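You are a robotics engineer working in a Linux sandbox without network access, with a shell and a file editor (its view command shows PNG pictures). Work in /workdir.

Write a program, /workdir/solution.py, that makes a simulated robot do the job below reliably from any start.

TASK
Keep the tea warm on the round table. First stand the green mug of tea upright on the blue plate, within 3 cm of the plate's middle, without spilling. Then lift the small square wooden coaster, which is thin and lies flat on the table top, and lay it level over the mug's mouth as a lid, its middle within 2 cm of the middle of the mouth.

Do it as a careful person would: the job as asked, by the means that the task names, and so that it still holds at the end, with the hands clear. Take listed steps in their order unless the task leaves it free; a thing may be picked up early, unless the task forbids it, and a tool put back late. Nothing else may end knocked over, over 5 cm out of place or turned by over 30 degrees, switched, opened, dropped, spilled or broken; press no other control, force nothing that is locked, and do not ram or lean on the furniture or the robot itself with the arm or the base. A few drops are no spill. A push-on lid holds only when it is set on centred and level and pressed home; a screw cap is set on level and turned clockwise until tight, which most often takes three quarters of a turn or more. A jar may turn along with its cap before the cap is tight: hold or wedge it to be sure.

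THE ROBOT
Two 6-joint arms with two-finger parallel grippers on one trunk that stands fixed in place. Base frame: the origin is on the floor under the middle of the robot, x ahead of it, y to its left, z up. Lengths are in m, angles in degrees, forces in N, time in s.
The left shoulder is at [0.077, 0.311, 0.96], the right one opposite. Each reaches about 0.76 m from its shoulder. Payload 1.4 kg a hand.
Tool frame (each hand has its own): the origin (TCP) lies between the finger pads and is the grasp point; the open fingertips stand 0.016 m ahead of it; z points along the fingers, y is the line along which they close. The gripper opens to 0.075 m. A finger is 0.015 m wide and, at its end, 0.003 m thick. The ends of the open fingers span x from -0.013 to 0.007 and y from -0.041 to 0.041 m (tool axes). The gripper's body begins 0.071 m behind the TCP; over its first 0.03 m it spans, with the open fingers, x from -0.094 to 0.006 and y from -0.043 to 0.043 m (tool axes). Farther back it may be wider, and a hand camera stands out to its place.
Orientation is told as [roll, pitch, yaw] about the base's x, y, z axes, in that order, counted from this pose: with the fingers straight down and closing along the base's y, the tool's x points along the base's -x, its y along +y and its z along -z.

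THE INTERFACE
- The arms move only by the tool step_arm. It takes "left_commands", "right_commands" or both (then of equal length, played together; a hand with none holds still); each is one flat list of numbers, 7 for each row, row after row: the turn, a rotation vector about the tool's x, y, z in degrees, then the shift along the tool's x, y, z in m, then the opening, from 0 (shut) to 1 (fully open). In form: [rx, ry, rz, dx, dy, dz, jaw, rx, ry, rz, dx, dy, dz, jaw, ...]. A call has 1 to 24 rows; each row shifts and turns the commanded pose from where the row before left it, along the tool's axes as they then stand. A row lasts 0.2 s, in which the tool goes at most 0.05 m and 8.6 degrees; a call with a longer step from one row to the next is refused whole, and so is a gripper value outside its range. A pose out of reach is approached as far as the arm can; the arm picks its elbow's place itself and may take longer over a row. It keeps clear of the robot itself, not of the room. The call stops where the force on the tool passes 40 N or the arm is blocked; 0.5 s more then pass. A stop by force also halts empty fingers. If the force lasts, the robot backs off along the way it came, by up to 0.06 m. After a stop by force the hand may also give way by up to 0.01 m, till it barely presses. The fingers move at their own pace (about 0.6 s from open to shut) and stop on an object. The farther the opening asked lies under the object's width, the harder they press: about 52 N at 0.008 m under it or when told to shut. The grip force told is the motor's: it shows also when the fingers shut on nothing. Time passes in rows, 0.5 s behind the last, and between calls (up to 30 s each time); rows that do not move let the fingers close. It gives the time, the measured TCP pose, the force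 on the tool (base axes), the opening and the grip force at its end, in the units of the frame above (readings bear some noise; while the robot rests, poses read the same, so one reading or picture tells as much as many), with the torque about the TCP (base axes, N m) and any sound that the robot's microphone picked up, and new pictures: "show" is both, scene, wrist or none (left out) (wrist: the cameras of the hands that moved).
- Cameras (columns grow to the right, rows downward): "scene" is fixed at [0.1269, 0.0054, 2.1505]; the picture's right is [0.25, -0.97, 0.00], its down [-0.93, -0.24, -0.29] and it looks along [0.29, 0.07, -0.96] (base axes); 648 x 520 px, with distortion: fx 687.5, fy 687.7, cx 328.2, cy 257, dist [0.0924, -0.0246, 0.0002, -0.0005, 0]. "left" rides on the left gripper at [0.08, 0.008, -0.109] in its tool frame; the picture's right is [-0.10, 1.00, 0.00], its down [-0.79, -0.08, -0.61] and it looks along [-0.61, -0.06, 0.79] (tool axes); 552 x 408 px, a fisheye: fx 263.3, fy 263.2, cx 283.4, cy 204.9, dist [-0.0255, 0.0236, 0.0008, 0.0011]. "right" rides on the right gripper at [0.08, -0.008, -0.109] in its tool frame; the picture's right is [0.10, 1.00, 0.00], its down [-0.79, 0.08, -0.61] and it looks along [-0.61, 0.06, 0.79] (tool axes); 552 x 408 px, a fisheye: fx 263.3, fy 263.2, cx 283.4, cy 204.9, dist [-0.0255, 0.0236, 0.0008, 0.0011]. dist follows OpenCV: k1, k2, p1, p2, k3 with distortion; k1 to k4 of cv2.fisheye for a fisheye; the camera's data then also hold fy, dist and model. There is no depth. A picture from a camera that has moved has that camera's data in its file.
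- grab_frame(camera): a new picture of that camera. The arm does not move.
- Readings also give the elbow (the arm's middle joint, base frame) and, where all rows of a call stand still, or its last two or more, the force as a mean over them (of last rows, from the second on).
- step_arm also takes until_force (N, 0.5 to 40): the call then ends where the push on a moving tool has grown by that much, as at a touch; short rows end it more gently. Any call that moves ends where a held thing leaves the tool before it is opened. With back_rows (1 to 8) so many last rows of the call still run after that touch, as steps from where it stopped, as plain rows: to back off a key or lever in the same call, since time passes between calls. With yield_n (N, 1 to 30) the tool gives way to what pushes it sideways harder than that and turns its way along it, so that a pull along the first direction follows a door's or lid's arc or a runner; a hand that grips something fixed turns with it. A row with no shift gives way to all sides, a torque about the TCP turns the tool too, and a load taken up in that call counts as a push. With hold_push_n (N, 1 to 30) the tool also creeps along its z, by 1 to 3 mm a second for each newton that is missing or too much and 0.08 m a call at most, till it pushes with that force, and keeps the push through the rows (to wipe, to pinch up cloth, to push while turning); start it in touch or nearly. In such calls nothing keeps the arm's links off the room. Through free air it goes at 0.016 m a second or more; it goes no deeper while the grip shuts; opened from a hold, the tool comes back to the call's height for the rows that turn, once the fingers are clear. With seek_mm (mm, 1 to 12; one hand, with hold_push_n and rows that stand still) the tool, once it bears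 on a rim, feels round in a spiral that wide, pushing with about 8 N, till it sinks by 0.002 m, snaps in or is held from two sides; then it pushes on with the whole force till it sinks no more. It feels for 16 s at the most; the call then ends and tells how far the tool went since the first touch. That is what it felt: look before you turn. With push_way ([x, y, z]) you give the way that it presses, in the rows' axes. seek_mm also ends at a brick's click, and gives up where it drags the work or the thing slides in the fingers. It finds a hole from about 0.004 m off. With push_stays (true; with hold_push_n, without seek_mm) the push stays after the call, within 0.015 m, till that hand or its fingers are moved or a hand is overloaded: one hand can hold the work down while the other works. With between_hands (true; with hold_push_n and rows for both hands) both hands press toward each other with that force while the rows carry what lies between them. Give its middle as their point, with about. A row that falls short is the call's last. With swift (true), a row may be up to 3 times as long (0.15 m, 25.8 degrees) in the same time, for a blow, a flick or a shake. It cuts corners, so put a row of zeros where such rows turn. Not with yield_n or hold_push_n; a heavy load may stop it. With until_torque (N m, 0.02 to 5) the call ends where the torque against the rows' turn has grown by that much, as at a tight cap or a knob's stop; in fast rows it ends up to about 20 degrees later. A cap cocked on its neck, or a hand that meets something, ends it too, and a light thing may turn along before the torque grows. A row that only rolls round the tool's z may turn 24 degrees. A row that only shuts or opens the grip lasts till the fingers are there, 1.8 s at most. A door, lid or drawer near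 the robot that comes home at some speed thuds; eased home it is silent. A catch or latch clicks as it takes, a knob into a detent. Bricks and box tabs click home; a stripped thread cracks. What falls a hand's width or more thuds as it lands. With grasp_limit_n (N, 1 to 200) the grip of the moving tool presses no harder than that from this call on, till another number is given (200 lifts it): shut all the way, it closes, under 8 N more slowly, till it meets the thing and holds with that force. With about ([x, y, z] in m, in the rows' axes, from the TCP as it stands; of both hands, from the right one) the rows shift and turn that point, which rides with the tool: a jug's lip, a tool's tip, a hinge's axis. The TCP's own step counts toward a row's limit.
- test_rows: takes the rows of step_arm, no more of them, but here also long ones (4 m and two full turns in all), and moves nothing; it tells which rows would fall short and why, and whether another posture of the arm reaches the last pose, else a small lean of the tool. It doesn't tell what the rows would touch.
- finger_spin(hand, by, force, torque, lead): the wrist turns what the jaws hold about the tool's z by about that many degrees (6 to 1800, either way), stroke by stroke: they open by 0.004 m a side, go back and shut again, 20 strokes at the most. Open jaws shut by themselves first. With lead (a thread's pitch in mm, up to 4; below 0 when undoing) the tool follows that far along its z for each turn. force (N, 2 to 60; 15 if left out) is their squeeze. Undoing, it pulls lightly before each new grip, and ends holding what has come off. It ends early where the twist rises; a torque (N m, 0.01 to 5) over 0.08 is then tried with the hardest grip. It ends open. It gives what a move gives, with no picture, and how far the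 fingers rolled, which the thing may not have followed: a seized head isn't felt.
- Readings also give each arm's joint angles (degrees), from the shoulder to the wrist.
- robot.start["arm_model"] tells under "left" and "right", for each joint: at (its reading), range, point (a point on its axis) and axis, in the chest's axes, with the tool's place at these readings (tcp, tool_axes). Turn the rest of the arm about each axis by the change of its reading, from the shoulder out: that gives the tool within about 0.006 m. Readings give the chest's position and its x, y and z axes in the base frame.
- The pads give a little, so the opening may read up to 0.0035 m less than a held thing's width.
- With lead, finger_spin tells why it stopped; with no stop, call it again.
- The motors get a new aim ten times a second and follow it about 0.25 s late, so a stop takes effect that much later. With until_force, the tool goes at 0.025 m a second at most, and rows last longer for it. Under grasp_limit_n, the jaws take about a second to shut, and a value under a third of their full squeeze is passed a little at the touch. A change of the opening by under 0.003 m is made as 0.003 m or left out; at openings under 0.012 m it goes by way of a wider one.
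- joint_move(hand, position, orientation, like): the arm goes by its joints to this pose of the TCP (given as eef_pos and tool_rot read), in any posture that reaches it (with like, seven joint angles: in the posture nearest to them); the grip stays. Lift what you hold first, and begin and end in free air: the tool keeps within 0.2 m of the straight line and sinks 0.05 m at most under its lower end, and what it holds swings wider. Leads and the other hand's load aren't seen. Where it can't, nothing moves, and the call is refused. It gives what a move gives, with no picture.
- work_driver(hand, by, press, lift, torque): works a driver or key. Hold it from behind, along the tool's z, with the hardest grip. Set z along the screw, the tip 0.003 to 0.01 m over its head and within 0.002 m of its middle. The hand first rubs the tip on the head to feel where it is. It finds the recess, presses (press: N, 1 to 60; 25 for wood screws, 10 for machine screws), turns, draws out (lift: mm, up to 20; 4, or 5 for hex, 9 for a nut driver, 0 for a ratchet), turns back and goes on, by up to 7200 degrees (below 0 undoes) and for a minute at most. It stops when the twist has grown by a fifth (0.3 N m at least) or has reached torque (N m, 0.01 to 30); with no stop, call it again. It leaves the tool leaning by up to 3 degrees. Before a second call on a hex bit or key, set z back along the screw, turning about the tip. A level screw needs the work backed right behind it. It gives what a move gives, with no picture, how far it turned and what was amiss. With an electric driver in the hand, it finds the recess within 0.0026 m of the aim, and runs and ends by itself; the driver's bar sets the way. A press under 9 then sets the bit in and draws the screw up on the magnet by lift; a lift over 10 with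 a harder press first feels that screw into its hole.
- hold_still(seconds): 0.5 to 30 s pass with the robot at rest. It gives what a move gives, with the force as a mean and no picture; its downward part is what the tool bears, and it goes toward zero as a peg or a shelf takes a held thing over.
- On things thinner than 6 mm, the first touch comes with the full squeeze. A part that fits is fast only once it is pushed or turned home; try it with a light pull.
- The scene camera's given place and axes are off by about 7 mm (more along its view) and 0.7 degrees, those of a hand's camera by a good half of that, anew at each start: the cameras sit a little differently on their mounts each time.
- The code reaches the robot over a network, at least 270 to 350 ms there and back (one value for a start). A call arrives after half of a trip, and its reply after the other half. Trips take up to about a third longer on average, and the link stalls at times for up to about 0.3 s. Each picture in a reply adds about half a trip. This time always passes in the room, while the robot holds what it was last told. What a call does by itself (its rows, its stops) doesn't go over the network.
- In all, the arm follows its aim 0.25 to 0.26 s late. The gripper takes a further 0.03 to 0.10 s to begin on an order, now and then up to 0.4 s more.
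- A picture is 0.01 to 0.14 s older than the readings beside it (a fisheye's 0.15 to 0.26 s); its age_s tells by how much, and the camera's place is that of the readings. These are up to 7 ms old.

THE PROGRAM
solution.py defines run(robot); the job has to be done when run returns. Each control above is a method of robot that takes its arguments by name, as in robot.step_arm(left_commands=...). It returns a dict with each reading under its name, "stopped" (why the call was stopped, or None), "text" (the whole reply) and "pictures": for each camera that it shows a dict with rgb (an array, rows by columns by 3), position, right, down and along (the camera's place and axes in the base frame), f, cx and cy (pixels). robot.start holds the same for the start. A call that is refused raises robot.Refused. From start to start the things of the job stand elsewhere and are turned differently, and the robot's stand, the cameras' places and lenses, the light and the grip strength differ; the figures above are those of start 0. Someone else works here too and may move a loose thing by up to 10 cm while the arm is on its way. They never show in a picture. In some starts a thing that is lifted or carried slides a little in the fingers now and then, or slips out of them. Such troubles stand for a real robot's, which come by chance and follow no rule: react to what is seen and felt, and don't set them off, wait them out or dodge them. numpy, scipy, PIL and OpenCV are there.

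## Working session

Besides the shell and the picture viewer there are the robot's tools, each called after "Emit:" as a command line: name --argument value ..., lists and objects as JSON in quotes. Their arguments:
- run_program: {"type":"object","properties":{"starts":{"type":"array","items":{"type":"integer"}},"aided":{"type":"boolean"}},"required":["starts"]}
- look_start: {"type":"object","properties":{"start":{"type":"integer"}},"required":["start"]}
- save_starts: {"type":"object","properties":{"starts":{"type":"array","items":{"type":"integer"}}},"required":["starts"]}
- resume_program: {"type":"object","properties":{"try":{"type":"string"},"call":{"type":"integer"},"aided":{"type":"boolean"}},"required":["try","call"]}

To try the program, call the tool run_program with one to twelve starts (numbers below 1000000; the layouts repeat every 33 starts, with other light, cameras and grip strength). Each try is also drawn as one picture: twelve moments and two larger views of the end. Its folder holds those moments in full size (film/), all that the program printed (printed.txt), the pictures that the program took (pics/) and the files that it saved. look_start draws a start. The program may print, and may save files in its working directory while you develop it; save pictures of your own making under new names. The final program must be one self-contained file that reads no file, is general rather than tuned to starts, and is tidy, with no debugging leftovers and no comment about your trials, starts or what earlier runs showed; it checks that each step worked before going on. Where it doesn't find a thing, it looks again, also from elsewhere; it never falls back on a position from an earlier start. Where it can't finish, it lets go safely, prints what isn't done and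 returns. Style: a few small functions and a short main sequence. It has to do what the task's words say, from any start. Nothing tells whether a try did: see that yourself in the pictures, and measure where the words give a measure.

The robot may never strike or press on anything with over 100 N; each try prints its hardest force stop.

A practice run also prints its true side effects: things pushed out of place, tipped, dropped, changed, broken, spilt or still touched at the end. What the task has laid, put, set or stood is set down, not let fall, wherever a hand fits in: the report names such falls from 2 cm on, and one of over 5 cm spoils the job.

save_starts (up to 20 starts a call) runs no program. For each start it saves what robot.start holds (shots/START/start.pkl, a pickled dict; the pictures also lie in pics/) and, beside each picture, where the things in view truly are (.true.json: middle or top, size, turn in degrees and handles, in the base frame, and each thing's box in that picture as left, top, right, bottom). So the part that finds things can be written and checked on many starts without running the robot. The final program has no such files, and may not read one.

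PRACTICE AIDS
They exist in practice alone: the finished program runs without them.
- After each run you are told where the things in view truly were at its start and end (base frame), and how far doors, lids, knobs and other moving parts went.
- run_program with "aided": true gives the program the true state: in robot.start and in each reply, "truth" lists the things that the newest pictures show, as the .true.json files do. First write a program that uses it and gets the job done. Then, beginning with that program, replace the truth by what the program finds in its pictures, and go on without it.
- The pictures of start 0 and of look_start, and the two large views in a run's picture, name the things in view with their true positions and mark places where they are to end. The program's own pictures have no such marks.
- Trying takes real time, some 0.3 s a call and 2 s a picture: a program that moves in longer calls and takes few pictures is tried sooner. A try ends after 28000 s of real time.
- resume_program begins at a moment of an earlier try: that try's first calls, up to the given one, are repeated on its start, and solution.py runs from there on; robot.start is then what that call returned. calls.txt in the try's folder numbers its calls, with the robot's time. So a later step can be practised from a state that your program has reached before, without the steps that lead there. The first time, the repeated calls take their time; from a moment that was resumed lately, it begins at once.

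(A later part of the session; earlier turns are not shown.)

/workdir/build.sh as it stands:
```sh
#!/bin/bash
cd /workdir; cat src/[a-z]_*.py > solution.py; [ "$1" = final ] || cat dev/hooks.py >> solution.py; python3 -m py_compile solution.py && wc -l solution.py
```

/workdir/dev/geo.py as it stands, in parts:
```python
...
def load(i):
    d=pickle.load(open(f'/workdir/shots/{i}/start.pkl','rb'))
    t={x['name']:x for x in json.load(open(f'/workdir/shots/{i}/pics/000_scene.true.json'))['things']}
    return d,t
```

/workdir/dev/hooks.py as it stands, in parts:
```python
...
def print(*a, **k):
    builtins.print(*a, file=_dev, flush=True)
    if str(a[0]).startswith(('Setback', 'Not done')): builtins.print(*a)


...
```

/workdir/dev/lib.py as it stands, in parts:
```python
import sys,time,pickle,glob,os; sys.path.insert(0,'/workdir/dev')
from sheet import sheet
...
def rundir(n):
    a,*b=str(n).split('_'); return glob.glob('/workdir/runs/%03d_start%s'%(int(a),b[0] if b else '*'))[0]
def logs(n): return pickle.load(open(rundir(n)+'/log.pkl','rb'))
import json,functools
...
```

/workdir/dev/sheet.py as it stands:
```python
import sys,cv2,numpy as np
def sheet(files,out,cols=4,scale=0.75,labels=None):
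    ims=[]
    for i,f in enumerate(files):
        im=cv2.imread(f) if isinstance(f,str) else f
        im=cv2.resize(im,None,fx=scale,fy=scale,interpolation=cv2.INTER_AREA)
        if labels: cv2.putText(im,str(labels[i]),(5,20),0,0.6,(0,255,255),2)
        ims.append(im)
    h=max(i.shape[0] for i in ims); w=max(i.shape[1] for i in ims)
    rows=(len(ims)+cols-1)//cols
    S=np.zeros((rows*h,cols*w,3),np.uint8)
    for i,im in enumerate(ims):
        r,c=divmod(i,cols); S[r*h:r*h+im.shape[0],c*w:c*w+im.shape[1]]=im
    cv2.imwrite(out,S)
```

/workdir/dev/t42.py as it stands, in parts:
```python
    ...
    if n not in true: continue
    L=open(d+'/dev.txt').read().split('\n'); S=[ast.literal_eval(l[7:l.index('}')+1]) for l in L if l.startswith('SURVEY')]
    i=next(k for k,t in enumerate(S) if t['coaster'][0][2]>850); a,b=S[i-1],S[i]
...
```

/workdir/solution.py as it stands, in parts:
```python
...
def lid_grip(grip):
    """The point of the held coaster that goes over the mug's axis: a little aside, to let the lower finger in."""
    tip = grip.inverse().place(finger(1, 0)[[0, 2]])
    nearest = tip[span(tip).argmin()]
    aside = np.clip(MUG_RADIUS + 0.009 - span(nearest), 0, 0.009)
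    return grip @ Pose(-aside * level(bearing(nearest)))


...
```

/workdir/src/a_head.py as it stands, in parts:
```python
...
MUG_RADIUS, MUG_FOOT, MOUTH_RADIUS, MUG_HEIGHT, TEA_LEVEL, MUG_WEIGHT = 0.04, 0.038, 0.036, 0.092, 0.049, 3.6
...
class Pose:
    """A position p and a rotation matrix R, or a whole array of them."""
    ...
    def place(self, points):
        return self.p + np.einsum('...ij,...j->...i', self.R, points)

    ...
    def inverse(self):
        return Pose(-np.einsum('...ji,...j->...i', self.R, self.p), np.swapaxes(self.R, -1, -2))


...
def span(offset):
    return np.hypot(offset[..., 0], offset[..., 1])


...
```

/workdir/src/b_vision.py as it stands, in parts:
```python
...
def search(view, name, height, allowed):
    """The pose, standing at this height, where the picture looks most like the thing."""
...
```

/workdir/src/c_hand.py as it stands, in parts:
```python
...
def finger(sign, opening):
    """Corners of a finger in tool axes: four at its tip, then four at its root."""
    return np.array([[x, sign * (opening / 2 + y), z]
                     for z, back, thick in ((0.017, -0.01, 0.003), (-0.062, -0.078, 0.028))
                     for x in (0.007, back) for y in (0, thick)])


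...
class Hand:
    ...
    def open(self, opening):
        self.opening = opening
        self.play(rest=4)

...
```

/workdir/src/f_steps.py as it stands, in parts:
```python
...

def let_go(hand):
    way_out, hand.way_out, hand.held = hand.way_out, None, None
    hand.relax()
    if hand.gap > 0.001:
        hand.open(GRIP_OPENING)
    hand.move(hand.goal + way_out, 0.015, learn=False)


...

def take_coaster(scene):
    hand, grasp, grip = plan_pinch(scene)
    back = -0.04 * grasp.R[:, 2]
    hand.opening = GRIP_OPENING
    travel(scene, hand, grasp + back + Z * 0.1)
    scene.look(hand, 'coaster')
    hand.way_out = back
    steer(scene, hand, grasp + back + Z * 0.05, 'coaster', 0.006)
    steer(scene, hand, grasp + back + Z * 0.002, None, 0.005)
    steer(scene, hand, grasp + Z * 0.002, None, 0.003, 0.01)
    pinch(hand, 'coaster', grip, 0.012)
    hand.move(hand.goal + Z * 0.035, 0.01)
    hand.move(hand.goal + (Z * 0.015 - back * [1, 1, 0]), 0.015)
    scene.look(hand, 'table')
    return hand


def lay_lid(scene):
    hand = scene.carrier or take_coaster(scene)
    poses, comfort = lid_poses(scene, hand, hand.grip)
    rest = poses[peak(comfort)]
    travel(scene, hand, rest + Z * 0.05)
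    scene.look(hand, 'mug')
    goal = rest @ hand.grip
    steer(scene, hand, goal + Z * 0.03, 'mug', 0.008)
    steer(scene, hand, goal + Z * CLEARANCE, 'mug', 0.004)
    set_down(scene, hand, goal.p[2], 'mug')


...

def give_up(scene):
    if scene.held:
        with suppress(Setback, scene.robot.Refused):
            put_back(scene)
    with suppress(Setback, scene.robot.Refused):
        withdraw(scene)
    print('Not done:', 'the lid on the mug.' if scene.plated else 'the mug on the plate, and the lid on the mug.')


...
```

```bash
cd /workdir; cat > dev/t43.py <<'E'
"""coaster in the fingers at each look, and the lower finger's room beside the mug at the last"""
import sys; sys.path.insert(0,'/workdir/dev')
from lib import *
import re
for a in sys.argv[1:]:
  for d in sorted(glob.glob('/workdir/runs/'+a)):
    L=pickle.load(open(d+'/log.pkl','rb')); txt=open(d+'/dev.txt').read().split('\n')
    g=[re.search(r'grip \[(.*)\]',l)[1].split() for l in txt if 'held' in l and '|c' in l]
    looks=[f for f in L if 'reading' in f and f['ctx']['held']=='coaster']
    if not looks: continue
    f=looks[-1]; i=[k for k,x in enumerate(L) if x is f][0]
    best=max(L[i:i+2],key=lambda r:sum(np.sqrt(a) for a,_ in r['sup'].values()))
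    tool=Pose(*best['out']['camera'])@Pose(*f['ctx']['mount']).inverse()
    tips=tool.place(finger(1,0)[[0,2]]); m=f['poses']['mug'][0]
    print(d[14:],'room %2.0f'%(1000*(span(np.linspace(*tips,9)-m).min()-MUG_RADIUS)),' '.join('%s/%s'%(x,z) for x,y,z in g))
E
python3 dev/t43.py '028*' '029*' '030*' '031*'
```

```text
028_start101 room  9 8/65 11/56 11/56 10/57 10/57
028_start107 room  9 -19/62 -14/57 -13/57 -13/56 -14/56
028_start109 room  9 -14/63 -12/57 -12/57 -12/57 -12/57
028_start110 room  9 -24/58 -21/54 -22/55 -21/55 -21/55
028_start111 room  7 -48/30 -48/35 -48/35 -48/35 -47/35
028_start112 room 10 -32/57 -25/54 -24/54 -24/54 -24/54
028_start113 room  9 -3/61 3/57 3/57 4/58 2/57
028_start114 room 10 22/60 23/54 24/55 24/54 24/54
028_start115 room 10 30/60 29/53 30/53 30/52 30/52
028_start117 room  6 -46/40 -48/55 -47/56 -45/50 -45/54
028_start125 room 10 31/54 34/47 34/47 34/46 34/47
028_start130 room  8 -18/61 -16/56 -16/55 -15/54 -15/55
029_start100 room  8 14/64 23/57 22/56 23/56 23/57
029_start102 room  9 -28/54 -24/54 -24/53 -23/54 -23/54
029_start119 room  9 -35/56 -24/50 -23/50 -23/50 -23/50
029_start120 room  8 7/64 15/57 15/57 15/55 15/57
029_start121 room 10 -14/64 -9/55 -9/55 -9/55 -9/55
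029_start122 room  8 -39/52 -34/45 -34/45 -34/45 -33/45 -34/45 -33/44
029_start123 room 10 -40/50 -37/41 -37/41 -36/42 -36/41
029_start124 room 10 -1/67 2/60 2/60 2/60 2/60
029_start126 room  9 -8/60 2/59 2/58 2/58 2/58
029_start127 room 10 -50/40 -48/31 -48/30 -47/30 -47/31
029_start150 room 10 -41/50 -35/45 -36/46 -36/46 -36/46
029_start99 room 10 15/66 18/59 18/59 18/59 18/59 18/59
030_start103 room  9 -11/65 2/59 1/59 1/59 1/59
030_start104 room  9 -20/63 -18/58 -18/58 -18/58 -18/58
030_start105 room  9 35/49 39/43 39/43 39/44 40/43
030_start106 room  8 -35/55 -24/51 -24/52 -24/52 -24/52
030_start108 room 11 0/67 3/59 3/59 3/59 3/59 3/59
030_start118 room 10 4/67 8/59 7/59 7/59 7/59
030_start128 room  9 18/60 22/55 22/54 22/54 23/55
030_start129 room  9 -26/57 -23/53 -22/54 -22/54 -22/54
030_start131 room 11 -38/54 -37/42 -37/42 -37/43 -36/43
030_start141 room  8 1/63 4/58 4/58 4/57 4/57
030_start163 room  9 -20/60 -14/56 -14/56 -14/57 -13/57 -14/56
031_start144 room  6 -47/30 -46/35 -46/35 -46/35 -46/34
031_start149 room  9 -38/51 -32/45 -32/46 -31/45 -32/45
031_start151 room  8 6/66 10/58 9/58 10/58 10/59
031_start153 room 10 5/65 19/56 19/56 19/56 19/57 17/57 17/57 18/58 18/58 18/58
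031_start155 room  8 -39/48 -35/39 -34/39 -35/39 -34/38
031_start156 room  8 -3/63 -6/56 -6/56 -6/56 -6/56
031_start157 room  9 -5/63 -1/58 -1/58 -1/58 0/58
031_start161 room  8 -11/64 -4/59 -5/58 -5/58 -5/58
031_start174 room  9 -8/65 -6/54 -6/55 -7/55 -6/55
031_start182 room 11 -19/65 -18/57 -17/57 -16/58 -17/59
031_start183 room 10 -40/48 -37/46 -37/46 -36/46 -36/46
031_start196 room  9 -26/60 -19/51 -19/52 -19/52 -19/52
```

```bash
cd /workdir; cp -r src old/src_031; python3 - <<'E'
import sys; sys.path.insert(0,'/workdir/dev'); from sub import sub
sub('src/f_steps.py',
('''def lay_lid(scene):
    hand = scene.carrier or take_coaster(scene)
''','''def lay_lid(scene):
    """Bring the coaster over the mug, centre it by what is seen from there, and lay it on the rim."""
    hand = scene.carrier or take_coaster(scene)
'''),
('''    goal = rest @ hand.grip
''','''    goal = rest @ hand.grip + (scene['mug'].p - rest.place(lid_grip(hand.grip).p)) * [1, 1, 0]
'''),
('''def take_coaster(scene):
''','''def take_coaster(scene):
    """Pinch the corner that overhangs, lift the coaster and bring it in over the table."""
'''),
('''def let_go(hand):
''','''def let_go(hand):
    """Open the fingers, unless they are shut on nothing, and leave by the way out."""
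'''),
('''def give_up(scene):
''','''def give_up(scene):
    """Put down what is held, take the hands clear and tell what is missing."""
'''))
E
./build.sh; sed -n '/^def withdraw/,$p' src/f_steps.py; python3 -m pyflakes solution.py 2>&1 | head; cat src/[a-z]_*.py > /tmp/f.py; python3 - <<'E'
import ast,re,collections
s=open('/tmp/f.py').read(); t=ast.parse(s)
names=[n.name for n in ast.walk(t) if isinstance(n,(ast.FunctionDef,ast.ClassDef))]+[x.id for n in t.body if isinstance(n,ast.Assign) for tg in n.targets for x in ast.walk(tg) if isinstance(x,ast.Name)]
print('used once:',[n for n in names if len(re.findall(r'\b%s\b'%n,s))<2])
print(sorted(((n.end_lineno-n.lineno+1,n.name) for n in ast.walk(t) if isinstance(n,ast.FunctionDef)),reverse=True)[:12], len(names))
E
```

```text
1302 solution.py
def withdraw(scene, setbacks=0):
    """Take empty hands out of the view. If that doesn't help, they go elsewhere and a full one goes back."""
    for hand in scene.hands:
        goal = station(hand, *LOOKOUTS[setbacks // 2 % len(LOOKOUTS)])
        if hand.held:
            goal = hand.true(hand.taken_at + 0.035 * aback(hand.taken_at)) if setbacks > 1 else hand.goal
        elif hand.way_out is not None:
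            let_go(hand)
        if np.linalg.norm(goal.p - hand.goal.p) > 0.001:
            travel(scene, hand, goal)


def next_step(scene):
    """What is to be done next, or None when the job is done."""
    if not scene.plated:
        if scene.lidded:
            raise Setback('the mug has its lid on but stands off the middle of the plate')
        return put_back if scene.held == 'coaster' else move_mug
    if scene.lidded and span(scene['coaster'].p - scene['mug'].p) < 0.017:
        return None
    if scene.held or plan_pinch(scene):
        return lay_lid
    if scene.lidded:
        raise Setback("the lid lies off the middle and can't be taken again")
    return slide_coaster


def give_up(scene):
    """Put down what is held, take the hands clear and tell what is missing."""
    if scene.held:
        with suppress(Setback, scene.robot.Refused):
            put_back(scene)
    with suppress(Setback, scene.robot.Refused):
        withdraw(scene)
    print('Not done:', 'the lid on the mug.' if scene.plated else 'the mug on the plate, and the lid on the mug.')


def run(robot):
    scene, setbacks = Scene(robot), 0
    for hand in scene.hands:
        with suppress(Setback, robot.Refused):
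            calibrate(scene, hand)
    for _ in range(24):
        if setbacks > 6:
            break
        try:
            withdraw(scene, setbacks)
            scene.survey()
            step = put_back if scene.held and setbacks > 2 else next_step(scene)
            if step is None:
                print('Done: the mug stands on the plate with the coaster on it as a lid.')
                return
            step(scene)
            setbacks = 0
        except (Setback, robot.Refused) as trouble:
            setbacks += 1
            print('Setback:', trouble)
    give_up(scene)
python3.13: No module named pyflakes
used once: ['run', '__add__', '__matmul__']
[(32, 'fit'), (27, 'look'), (26, 'play'), (24, 'nearest_edges'), (21, 'run'), (20, 'outlines'), (19, 'search'), (19, 'plan_press'), (19, 'match'), (18, 'survey'), (17, 'take_mug'), (17, 'silhouette')] 176
```

```bash
cd /workdir; ./build.sh final; wc -l solution.py; awk 'length>120' solution.py | wc -l; python3 -m py_compile solution.py && echo ok; grep -n "open(\|import \|print(" solution.py; cat dev/score.py
```

```text
1157 solution.py
1157 solution.py
0
ok
8:from contextlib import suppress
10:import cv2
11:import numpy as np
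12:from scipy.spatial.transform import Rotation
501:    def open(self, opening):
956:    hand.open(0)
977:        hand.open(GRIP_OPENING)
1134:    print('Not done:', 'the lid on the mug.' if scene.plated else 'the mug on the plate, and the lid on the mug.')
1150:                print('Done: the mug stands on the plate with the coaster on it as a lid.')
1156:            print('Setback:', trouble)
"""paste-free scoring is not possible: the true places come with the tool's reply; give: plate xy, mug xy yaw, lid xy"""
import sys,numpy as np
for l in sys.stdin:
    if not l.strip(): continue
    n,px,py,mx,my,yaw,cx,cy=map(float,l.split()); a=np.radians(yaw)
    b=np.array([mx-0.018*np.cos(a),my-0.018*np.sin(a)])
    print('%d: body-plate %.0f mm, middle-plate %.0f mm, lid-mouth %.0f mm'%(n,1000*np.hypot(*(b-[px,py])),1000*np.hypot(mx-px,my-py),1000*np.hypot(*(b-[cx,cy]))))
```

```bash
cd /workdir; sed -n 1,420p solution.py
```

```text
"""Stand the mug of tea on the plate, then lay the coaster on it as a lid.

Both things are wider than the gripper opens. The mug is pinched by its wall, above the tea.
The coaster is slid part way over the table's edge and pinched by its faces.
The arms' readings are only rough, so every approach is steered by fitting the outlines of the
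things to the pictures. Units are m, rad and N; a thing's origin is the middle of its underside.
"""
from contextlib import suppress

import cv2
import numpy as np
from scipy.spatial.transform import Rotation

X, Y, Z = np.eye(3)
DEG = np.pi / 180

TABLE_TOP, TABLE_RADIUS, TABLE_SLAB, INLAY_RADIUS = 0.78, 0.589, 0.03, 0.502
TRAY_RADIUS, TRAY_HEIGHT = 0.21, 0.16
PLATE_RADIUS, PLATE_RIM, PLATE_FLOOR = 0.0997, 0.0195, 0.006
MUG_RADIUS, MUG_FOOT, MOUTH_RADIUS, MUG_HEIGHT, TEA_LEVEL, MUG_WEIGHT = 0.04, 0.038, 0.036, 0.092, 0.049, 3.6
HANDLE = np.array([[54, 0, 72], [64, 0, 72], [70, 0, 62], [70, 0, 48], [66, 0, 36], [56, 0, 28]]) / 1000
COASTER_HALF, COASTER_THICK = 0.0475, 0.0055
OPEN_FINGER = np.array([[-47.2, 37.5, -45], [-27.8, 37.5, -15], [-5.2, 37.5, 16], [7, 38.5, 18], [7, 41.9, 2],
                        [7, 44.3, -12], [7, 49.6, -25], [7, 55.1, -38], [7, 60.1, -50]]) / 1000


class Setback(Exception):
    """A step did not work out; the hands withdraw and the job goes on from a new look."""


# ---------------------------------------------------------------- geometry

class Pose:
    """A position p and a rotation matrix R, or a whole array of them."""

    def __init__(self, p, R=np.eye(3)):
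        shape = np.broadcast_shapes(np.shape(p)[:-1], np.shape(R)[:-2])
        self.p, self.R = np.broadcast_to(p, (*shape, 3)), np.broadcast_to(R, (*shape, 3, 3))

    def __getitem__(self, index):
        return Pose(self.p[index], self.R[index])

    def __add__(self, shift):
        return Pose(self.p + shift, self.R)

    def __matmul__(self, inner):
        return Pose(self.place(inner.p), self.R @ inner.R)

    def place(self, points):
        return self.p + np.einsum('...ij,...j->...i', self.R, points)

    def each(self):
        """With a further axis, to be paired with each of a list of points or poses."""
        return Pose(self.p[..., None, :], self.R[..., None, :, :])

    def inverse(self):
        return Pose(-np.einsum('...ji,...j->...i', self.R, self.p), np.swapaxes(self.R, -1, -2))


def vector(*parts):
    return np.stack(np.broadcast_arrays(*parts), -1)


def turn(axis, angle=1.0):
    rotvec = np.multiply.outer(angle, axis)
    return Rotation.from_rotvec(rotvec.reshape(-1, 3)).as_matrix().reshape(*rotvec.shape, 3)


def rotvec(R):
    return Rotation.from_matrix(np.array(R)).as_rotvec()


def attitude(heading, dip, roll=0.0):
    """Tool axes for fingers that point this way; with no roll the camera hangs under them."""
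    return turn(Z, heading) @ turn(Y, dip + np.pi / 2) @ turn(Z, roll)


def level(angle):
    return vector(np.cos(angle), np.sin(angle), 0)


def bearing(offset):
    return np.arctan2(offset[..., 1], offset[..., 0])


def span(offset):
    return np.hypot(offset[..., 0], offset[..., 1])


def circle(radius, count):
    return radius * level(np.arange(count) * 2 * np.pi / count)


def ramp(value, zero, one):
    return np.clip((value - zero) / (one - zero), 0, 1)


def peak(scores):
    return np.unravel_index(np.argmax(scores), np.shape(scores))


# ---------------------------------------------------------------- seeing

SHAPE_DOUBT = 0.0006


class View:
    """A picture with its lens, its camera's pose, and how well each pixel's colour suits each thing."""

    def __init__(self, picture):
        self.lens = picture
        u, _, v = np.linalg.svd(np.array([picture['right'], picture['down'], picture['along']], float).T)
        self.pose = Pose(np.array(picture['position'], float), u @ v)
        self.rgb = cv2.GaussianBlur(np.float32(picture['rgb']), (0, 0), 0.6)
        self.clear = cv2.erode(np.float32(self.rgb.sum(-1) > 12), np.ones((3, 3)), borderValue=0)
        r, g, b = self.rgb.transpose(2, 0, 1) / (self.rgb.sum(-1) + 30)
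        yellow = self.rgb[..., 1] - self.rgb[..., 2]
        yellow = yellow / max(np.percentile(yellow, 93), 20)
        self.colour = {
            'table': ramp(r - b, 0.04, 0.16),
            'plate': ramp(b - np.maximum(r, g), 0.04, 0.14),
            'mug': ramp(g - np.maximum(r, b), -0.02, 0.05) * ramp(g - b, 0.03, 0.09),
            'coaster': ramp(r - g, 0.02, 0.06) * ramp(g - b, 0, 0.04) * ramp(yellow + 3 * (g - b), 1.45, 0.85),
            'fingers': ramp(np.ptp([r, g, b], axis=0), 0.2, 0.08) * ramp(self.rgb.min(-1), 150, 120)}

    def pixels(self, points):
        lens, d = self.lens, self.lens['dist']
        x, y, z = np.moveaxis((points - self.pose.p) @ self.pose.R, -1, 0)
        if lens['model'] == 'fisheye':
            r = np.hypot(x, y) + 1e-12
            angle = np.arctan2(r, z)
            scale = angle * np.polyval([*d[3::-1], 1], angle ** 2) / r
            x, y = x * scale, y * scale
        else:
            x, y = x / z, y / z
            r2 = np.minimum(x * x + y * y, 1.5)
            scale = np.polyval([d[4], d[1], d[0], 1], r2)
            x, y = (x * scale + 2 * d[2] * x * y + d[3] * (r2 + 2 * x * x),
                    y * scale + 2 * d[3] * x * y + d[2] * (r2 + 2 * y * y))
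        return vector(lens['f'] * x + lens['cx'], lens['fy'] * y + lens['cy'])

    def cover(self, corners):
        """The part of the picture that a convex body covers, with a border."""
        between = np.linspace(corners, corners[:, None], 5)
        hull = cv2.convexHull(np.int32(self.pixels(between.reshape(-1, 3))))
        return cv2.polylines(cv2.fillConvexPoly(np.zeros_like(self.clear), hull, 1), [hull], True, 1, 5)


def sample(image, pixels):
    return cv2.remap(image, np.float32(pixels), None, cv2.INTER_LINEAR)


def hoop(radius, height, count):
    """Points round a circle and the steps from one to the next, anticlockwise."""
    points = circle(radius, count)
    return points + Z * height, np.cross(Z, points) * 2 * np.pi / count


def silhouette(foot, head, eye, cuts=1):
    """Outline of the convex body between two level polygons, as seen from eye."""
    side = np.roll(foot, -1, 0) - foot
    facing = np.einsum('ij,ij->i', np.cross(side, head - foot), eye - foot) > 0
    points, steps = [], []
    for corners, face_seen in ((head, eye[2] > head[0, 2]), (foot, eye[2] < foot[0, 2])):
        step = (np.roll(corners, -1, 0) - corners) / cuts
        sense = np.where(facing != (corners is head), 1, -1)[:, None]
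        for k in range(cuts):
            points.append((corners + step * (k + 0.5))[facing != face_seen])
            steps.append((step * sense)[facing != face_seen])
    for i in np.flatnonzero(facing != np.roll(facing, 1)):
        count = int(np.linalg.norm(head[i] - foot[i]) / 0.005) + 1
        step = (head[i] - foot[i]) / count
        points.append(foot[i] + step * (np.arange(count)[:, None] + 0.5))
        steps.append(np.tile(-step if facing[i] else step, (count, 1)))
    return np.vstack(points), np.vstack(steps)


def body(name):
    """The polygons at the foot and at the head of a thing."""
    if name == 'table':
        return circle(TABLE_RADIUS, 480) - Z * TABLE_SLAB, circle(TABLE_RADIUS, 480) - Z * 0.001
    if name == 'mug':
        return circle(MUG_FOOT, 64) + Z * 0.002, circle(MUG_RADIUS, 64) + Z * (MUG_HEIGHT - 0.001)
    square = COASTER_HALF * np.array([[1, 1, 0], [-1, 1, 0], [-1, -1, 0], [1, -1, 0]])
    return square, square + Z * COASTER_THICK


def outlines(name, eye):
    """The lines of a thing that show from eye, in its own frame: (kind, points, steps)."""
    if name == 'table':
        inlay, steps = hoop(INLAY_RADIUS, 0, 480)
        plain = span(inlay - eye) < 5 * eye[2]
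        edge, along = silhouette(*body(name), eye)
        rays = np.linspace(eye, edge, 20)
        free = ((span(rays) > TRAY_RADIUS) | (rays[..., 2] > TRAY_HEIGHT)).all(0)
        return [('edge', edge[free], along[free])] + [('stripe', inlay[plain], steps[plain])] * int(plain.any())
    if name == 'plate':
        return [('edge', *hoop(PLATE_RADIUS, PLATE_RIM, 100))] * int(eye[2] > PLATE_RIM + 0.015)
    if name == 'mug':
        mouth, steps = hoop(MOUTH_RADIUS, MUG_HEIGHT, 48)
        return ([('edge', mouth, -steps)] * int(eye[2] > MUG_HEIGHT + 0.02)
                + [('edge', *silhouette(*body(name), eye))] * int(eye[2] < 0.5))
    if name == 'coaster':
        return [('edge', *silhouette(*body(name), eye, 20))]
    lines = [np.vstack(np.linspace(side[:-1], side[1:], 6, endpoint=False, axis=1))
             for side in (OPEN_FINGER[::-1], OPEN_FINGER * [1, -1, 1])]
    return [('edge', (line[1:] + line[:-1]) / 2, np.diff(line, axis=0)) for line in lines]


def nearest_edges(view, name, kind, pixels, normals, reach):
    """For each outline point: how far along its normal the picture has that line, and how surely."""
    offsets = np.arange(-reach - 3, reach + 3.1, 0.5)
    track = pixels[:, None] + normals[:, None] * offsets[:, None]
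    rgb, own, clear = (sample(image, track) for image in (view.rgb, view.colour[name], view.clear))
    clear *= (sample(view.colour['mug'], track) < 0.5) | (name == 'mug')

    def at(values, k):
        return values[:, 6 + k:len(offsets) - 6 + k]

    if kind == 'stripe':
        pale = rgb[..., 1] + rgb[..., 2]
        score = 1.5 * (at(pale, 0) - np.maximum(at(pale, -6), at(pale, 6))) * at(own, -6) * at(own, 6)
    else:
        darker = ramp(at(rgb[..., 0], 4) / (at(rgb[..., 0], -4) + 1), 1.1, 1.4) * (name == 'coaster')
        score = np.linalg.norm(at(rgb, -2) - at(rgb, 2), axis=-1) * (at(own, -4) - at(own, 4) * (1 - darker))
    seen = at(clear, -5) * at(clear, 5) > 0.9
    score = np.maximum(score, 0) * seen
    offsets = offsets[6:-6]
    best = np.argmax(score * np.exp(-0.5 * (offsets / reach) ** 2), axis=1)
    inner = np.clip(best, 1, len(offsets) - 2)
    a, b, c = (score[np.arange(len(best)), inner + k] for k in (-1, 0, 1))
    found = offsets[inner] + 0.25 * np.clip((c - a) / np.maximum(2 * b - a - c, 1e-6), -2, 2)
    return found, ramp(b, 6, 20) * (best == inner), seen[:, len(offsets) // 2]


def match(view, name, pose, reach):
    """Outline points of a thing, their pull on the picture (per m), misses, weights and shares in view.

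    Pull and miss are in pixels, or in a coarser unit for what is so near that its shape is the greater doubt.
    """
    rows = [np.zeros((0, 9))]
    for kind, points, steps in outlines(name, pose.inverse().place(view.pose.p)):
        points, steps = pose.place(points), steps @ pose.R.T
        pixels = view.pixels(points)
        along = (view.pixels(points + steps * 0.01) - pixels) * 100
        length = np.linalg.norm(along, axis=1) + 1e-9
        normals = along[:, ::-1] * [-1, 1] / length[:, None]
        pull = ((view.pixels(points + 1e-5 * np.eye(3)[:, None]) - pixels) * normals).sum(-1).T / 1e-5
        unit = np.hypot(1, SHAPE_DOUBT * (name != 'fingers') * np.linalg.norm(pull, axis=1, keepdims=True))
        miss, sure, seen = nearest_edges(view, name, kind, pixels, normals * unit, reach)
        share = np.minimum(length / 4, 1) * (np.linalg.norm(points - view.pose.p, axis=1) > 0.04)
        rows.append(np.column_stack([points, pull / unit, miss, sure * share, seen * share]))
    rows = np.vstack(rows)
    return rows[:, :3], rows[:, 3:6], rows[:, 6], rows[:, 7], rows[:, 8]


def nudged(pose, change, pivot):
    return Pose(pivot + change[:3], turn(change[3:])) @ (pose + -pivot)


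def doubt(across=0.0, up=0.0, tilt=0.0, twist=0.0):
    """How far a pose may be off, in m and degrees."""
    return np.array([across, across, up, tilt * DEG, tilt * DEG, twist * DEG])


def fit(view, poses, doubts, reaches, pivot=None):
    """Move things and camera (which turns about pivot) until the outlines lie on the picture's edges.

    doubts names the things to be used, and 'camera' if it may move; reaches are in pixels, one a round.
    Returns the new poses and each thing's support: how many outline points agree, and how many are in view.
    """
    names = [name for name in doubts if name != 'camera']
    poses, given = {name: poses[name] for name in names}, view.pose
    spread = np.concatenate([doubts.get(name, doubt()) for name in ['camera'] + names])
    pivot = view.pose.p if pivot is None else pivot
    moved = np.zeros(len(spread))
    for reach in reaches:
        matches = [match(view, name, poses[name], reach) for name in names]
        blocks = []
        for i, (name, (points, pull, *_)) in enumerate(zip(names, matches), 1):
            block = np.zeros((len(points), len(spread)))
            block[:, :6] = -np.hstack([pull, np.cross(points - pivot, pull)])
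            block[:, 6 * i:6 * i + 6] = np.hstack([pull, np.cross(points - poses[name].p, pull)])
            blocks.append(block * spread)
        slope = np.vstack(blocks)
        miss, weight = (np.concatenate([m[k] for m in matches]) for k in (2, 3))
        step, blur = np.zeros(len(spread)), max(reach / 4, 1)
        for scale in np.geomspace(reach, blur, 6):
            trust = weight / (1 + ((miss - slope @ step) / scale) ** 2) ** 2 / (2 * blur) ** 2
            step = np.linalg.solve((slope.T * trust) @ slope + np.eye(len(spread)), slope.T @ (trust * miss) - moved)
        moved += step
        change = (step * spread).reshape(-1, 6)
        view.pose, pivot = nudged(view.pose, change[0], pivot), pivot + change[0, :3]
        poses = {name: nudged(poses[name], c, poses[name].p) for name, c in zip(names, change[1:])}
    poses['camera'], view.pose = view.pose, given
    agree = [m[3][abs(m[2] - block @ step) < 1.5].sum() for m, block in zip(matches, blocks)]
    return poses, {name: (a, m[4].sum()) for name, a, m in zip(names, agree, matches)}


def search(view, name, height, allowed):
    """The pose, standing at this height, where the picture looks most like the thing."""
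    cell = 0.0025
    places = vector(*np.mgrid[0.15:1.4:cell, -0.75:0.75:cell], height)
    size, lift, band = {'table': (TABLE_RADIUS, 0, 0.02),
                        'plate': (PLATE_RADIUS, PLATE_RIM, 0.015),
                        'mug': (MOUTH_RADIUS, MUG_HEIGHT, -0.006),
                        'coaster': (COASTER_HALF, COASTER_THICK, 0.012)}[name]
    image = sample(view.colour[name] - 0.5, view.pixels(places + Z * lift))
    half = int((size + 0.04) / cell)
    grid = vector(*np.mgrid[-half:half + 1, -half:half + 1], 0) * cell
    spins, scores = turn(Z, np.arange(0, 90, 6 if name == 'coaster' else 90) * DEG), []
    for spin in spins:
        outside = ((abs(grid @ spin).max(-1) if name == 'coaster' else span(grid)) - size) / band
        inner, outer = (outside > -1) & (outside <= 0), (outside > 0) & (outside < 1)
        contrast = inner / inner.sum() - outer / outer.sum()
        scores.append(cv2.filter2D(image, -1, contrast, borderType=cv2.BORDER_CONSTANT))
    spin, *place = peak(np.where(allowed(places), scores, -1))
    return Pose(places[tuple(place)], spins[spin])


def with_handle(view, mug):
    """The mug's pose with its x axis toward the handle; what lies in front of the wall tells nothing."""
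    poses = Pose(mug.p, turn(Z, np.arange(0, 360, 3) * DEG))
    pixels = view.pixels(poses.each().place(HANDLE))
    unseen = sample(view.cover(mug.place(np.vstack(body('mug')))), pixels)
    green = ((sample(view.colour['mug'], pixels) - 0.3) * (1 - unseen)).sum(1)
    return poses[np.argmax(np.roll(green, 1) + green + np.roll(green, -1))]


# ---------------------------------------------------------------- the arms

LINKS = (((0, 0, 0), Z), ((0.02, 0, 0), Y), ((0, 0, 0.264), Y),
         ((0.245, 0, 0.06), Y), ((0, 0, 0.074), -X), ((0, 0, 0), Z))
WRIST_TO_TCP = np.array([0.044, 0, 0.1663])
LOW, HIGH = np.array([[-140, -88, -88, 2, -88, -118], [140, 118, 85, 178, 88, 118]]) * DEG
STIFFNESS, FRICTION = np.array([80, 80, 62, 11, 10, 10]), np.array([0.15, 0.85, 0.42, 0.32, 0.25, 0.2]) * DEG
DROOP, WRIST_SPARE = np.array([[0, 0.3, 0, 0.2, 0, 0], [0, 0, 0, 5, 0, 0]]) * DEG
FULL_OPENING, GRIP_OPENING = 0.075, 0.04
FINGER_END, FINGER_WIDTH = np.array([0.007, 0, 0.017]), 0.017


def finger(sign, opening):
    """Corners of a finger in tool axes: four at its tip, then four at its root."""
    return np.array([[x, sign * (opening / 2 + y), z]
                     for z, back, thick in ((0.017, -0.01, 0.003), (-0.062, -0.078, 0.028))
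                     for x in (0.007, back) for y in (0, thick)])


def hull(opening):
    """Balls that stand for the hand: middles in tool axes, radii, and the gap that each should keep."""
    fingers = np.array([finger(sign, opening) for sign in (1, -1)])
    tips, roots = fingers[:, 1:4:2].reshape(-1, 3), fingers[:, 5::2].reshape(-1, 3)
    rows = [[*corner, 0, 0.007 + 0.013 * part] for part in (0, 0.25, 0.6, 1) for corner in tips + (roots - tips) * part]
    rows += [[x, y, -0.086, 0.015, 0.02] for x in (-0.08, -0.008) for y in (-0.03, 0.03)]
    rows += [[-0.044, 0, z, 0.04, 0.02] for z in (-0.12, -0.17)] + [[0.08, 0, -0.115, 0.025, 0.02]]
    rows = np.array(rows)
    return rows[:, :3], rows[:, 3], rows[:, 4]


class Hand:
    """One arm. Its goals are true poses; error is how these differ from what the motors read."""

    def __init__(self, robot, side):
        self.robot, self.side, self.reply = robot, side, robot.start
        self.outward = 1 if side == 'left' else -1
        self.base = np.array(robot.start['chest position']) + [0.06, 0.3 * self.outward, 0]
        self.mount = self.reading.inverse() @ View(robot.start['pictures'][side]).pose
        self.error = Pose(np.zeros(3))
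        self.aim, self.trim = self.joints(self.reading)[0], np.zeros(6)
        self.goal, self.opening, self.load = self.reading, FULL_OPENING, 0.0
        self.held = self.grip = self.taken_at = self.taken_gap = self.way_out = None

    @property
    def reading(self):
        turned = Rotation.from_euler('xyz', self.reply[self.side + '_tool_rot'], degrees=True).as_matrix()
        return Pose(np.array(self.reply[self.side + '_eef_pos']), turned @ np.diag([-1, 1, -1]))

    @property
    def pose(self):
        return self.true(self.reading)

    @property
    def gap(self):
        return self.reply[self.side + '_opening']

    @property
    def firm(self):
        """The fingers come together as a curved wall slides out of them."""
        return self.gap > self.taken_gap - 0.0015

    @property
    def weight(self):
        return MUG_WEIGHT if self.held == 'mug' else 0.0

    def true(self, reading):
        return Pose(reading.p + self.error.p, self.error.R @ reading.R)

    def as_read(self, pose):
        return Pose(pose.p - self.error.p, self.error.R.T @ pose.R)

    def forward(self, q):
        pose = Pose(self.base)
        for (offset, axis), angle in zip(LINKS, np.moveaxis(q, -1, 0)):
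            pose = pose @ Pose(offset, turn(axis, angle))
        return pose @ Pose(WRIST_TO_TCP)

    def joints(self, pose):
        """The joint angles for a pose as it is read, and how much farther the arm could stretch."""
        wrist = pose.place(-WRIST_TO_TCP) - self.base
        azimuth = bearing(wrist)
        axes = turn(Z, -azimuth) @ pose.R
        dip, yaw = np.arctan2(-axes[..., 2, 2], axes[..., 0, 2]), np.arcsin(np.clip(axes[..., 1, 2], -1, 1))
        roll = np.arctan2(axes[..., 1, 0], axes[..., 1, 1])
        out, up = span(wrist) - 0.02 - 0.074 * np.cos(dip), wrist[..., 2] + 0.074 * np.sin(dip)
        upper, fore, kink = 0.264, np.hypot(0.245, 0.06), np.arctan2(0.06, 0.245)
        chord, slope = np.hypot(out, up), np.arctan2(up, out)
        first, second = (np.arccos(np.clip((a * a + chord ** 2 - b * b) / (2 * a * chord), -1, 1))
                         for a, b in ((upper, fore), (fore, upper)))
        shoulder, forearm = np.pi / 2 - slope - first, second - slope + kink
        return vector(azimuth, shoulder, forearm - shoulder, np.pi / 2 + dip - forearm, yaw, roll), upper + fore - chord
```

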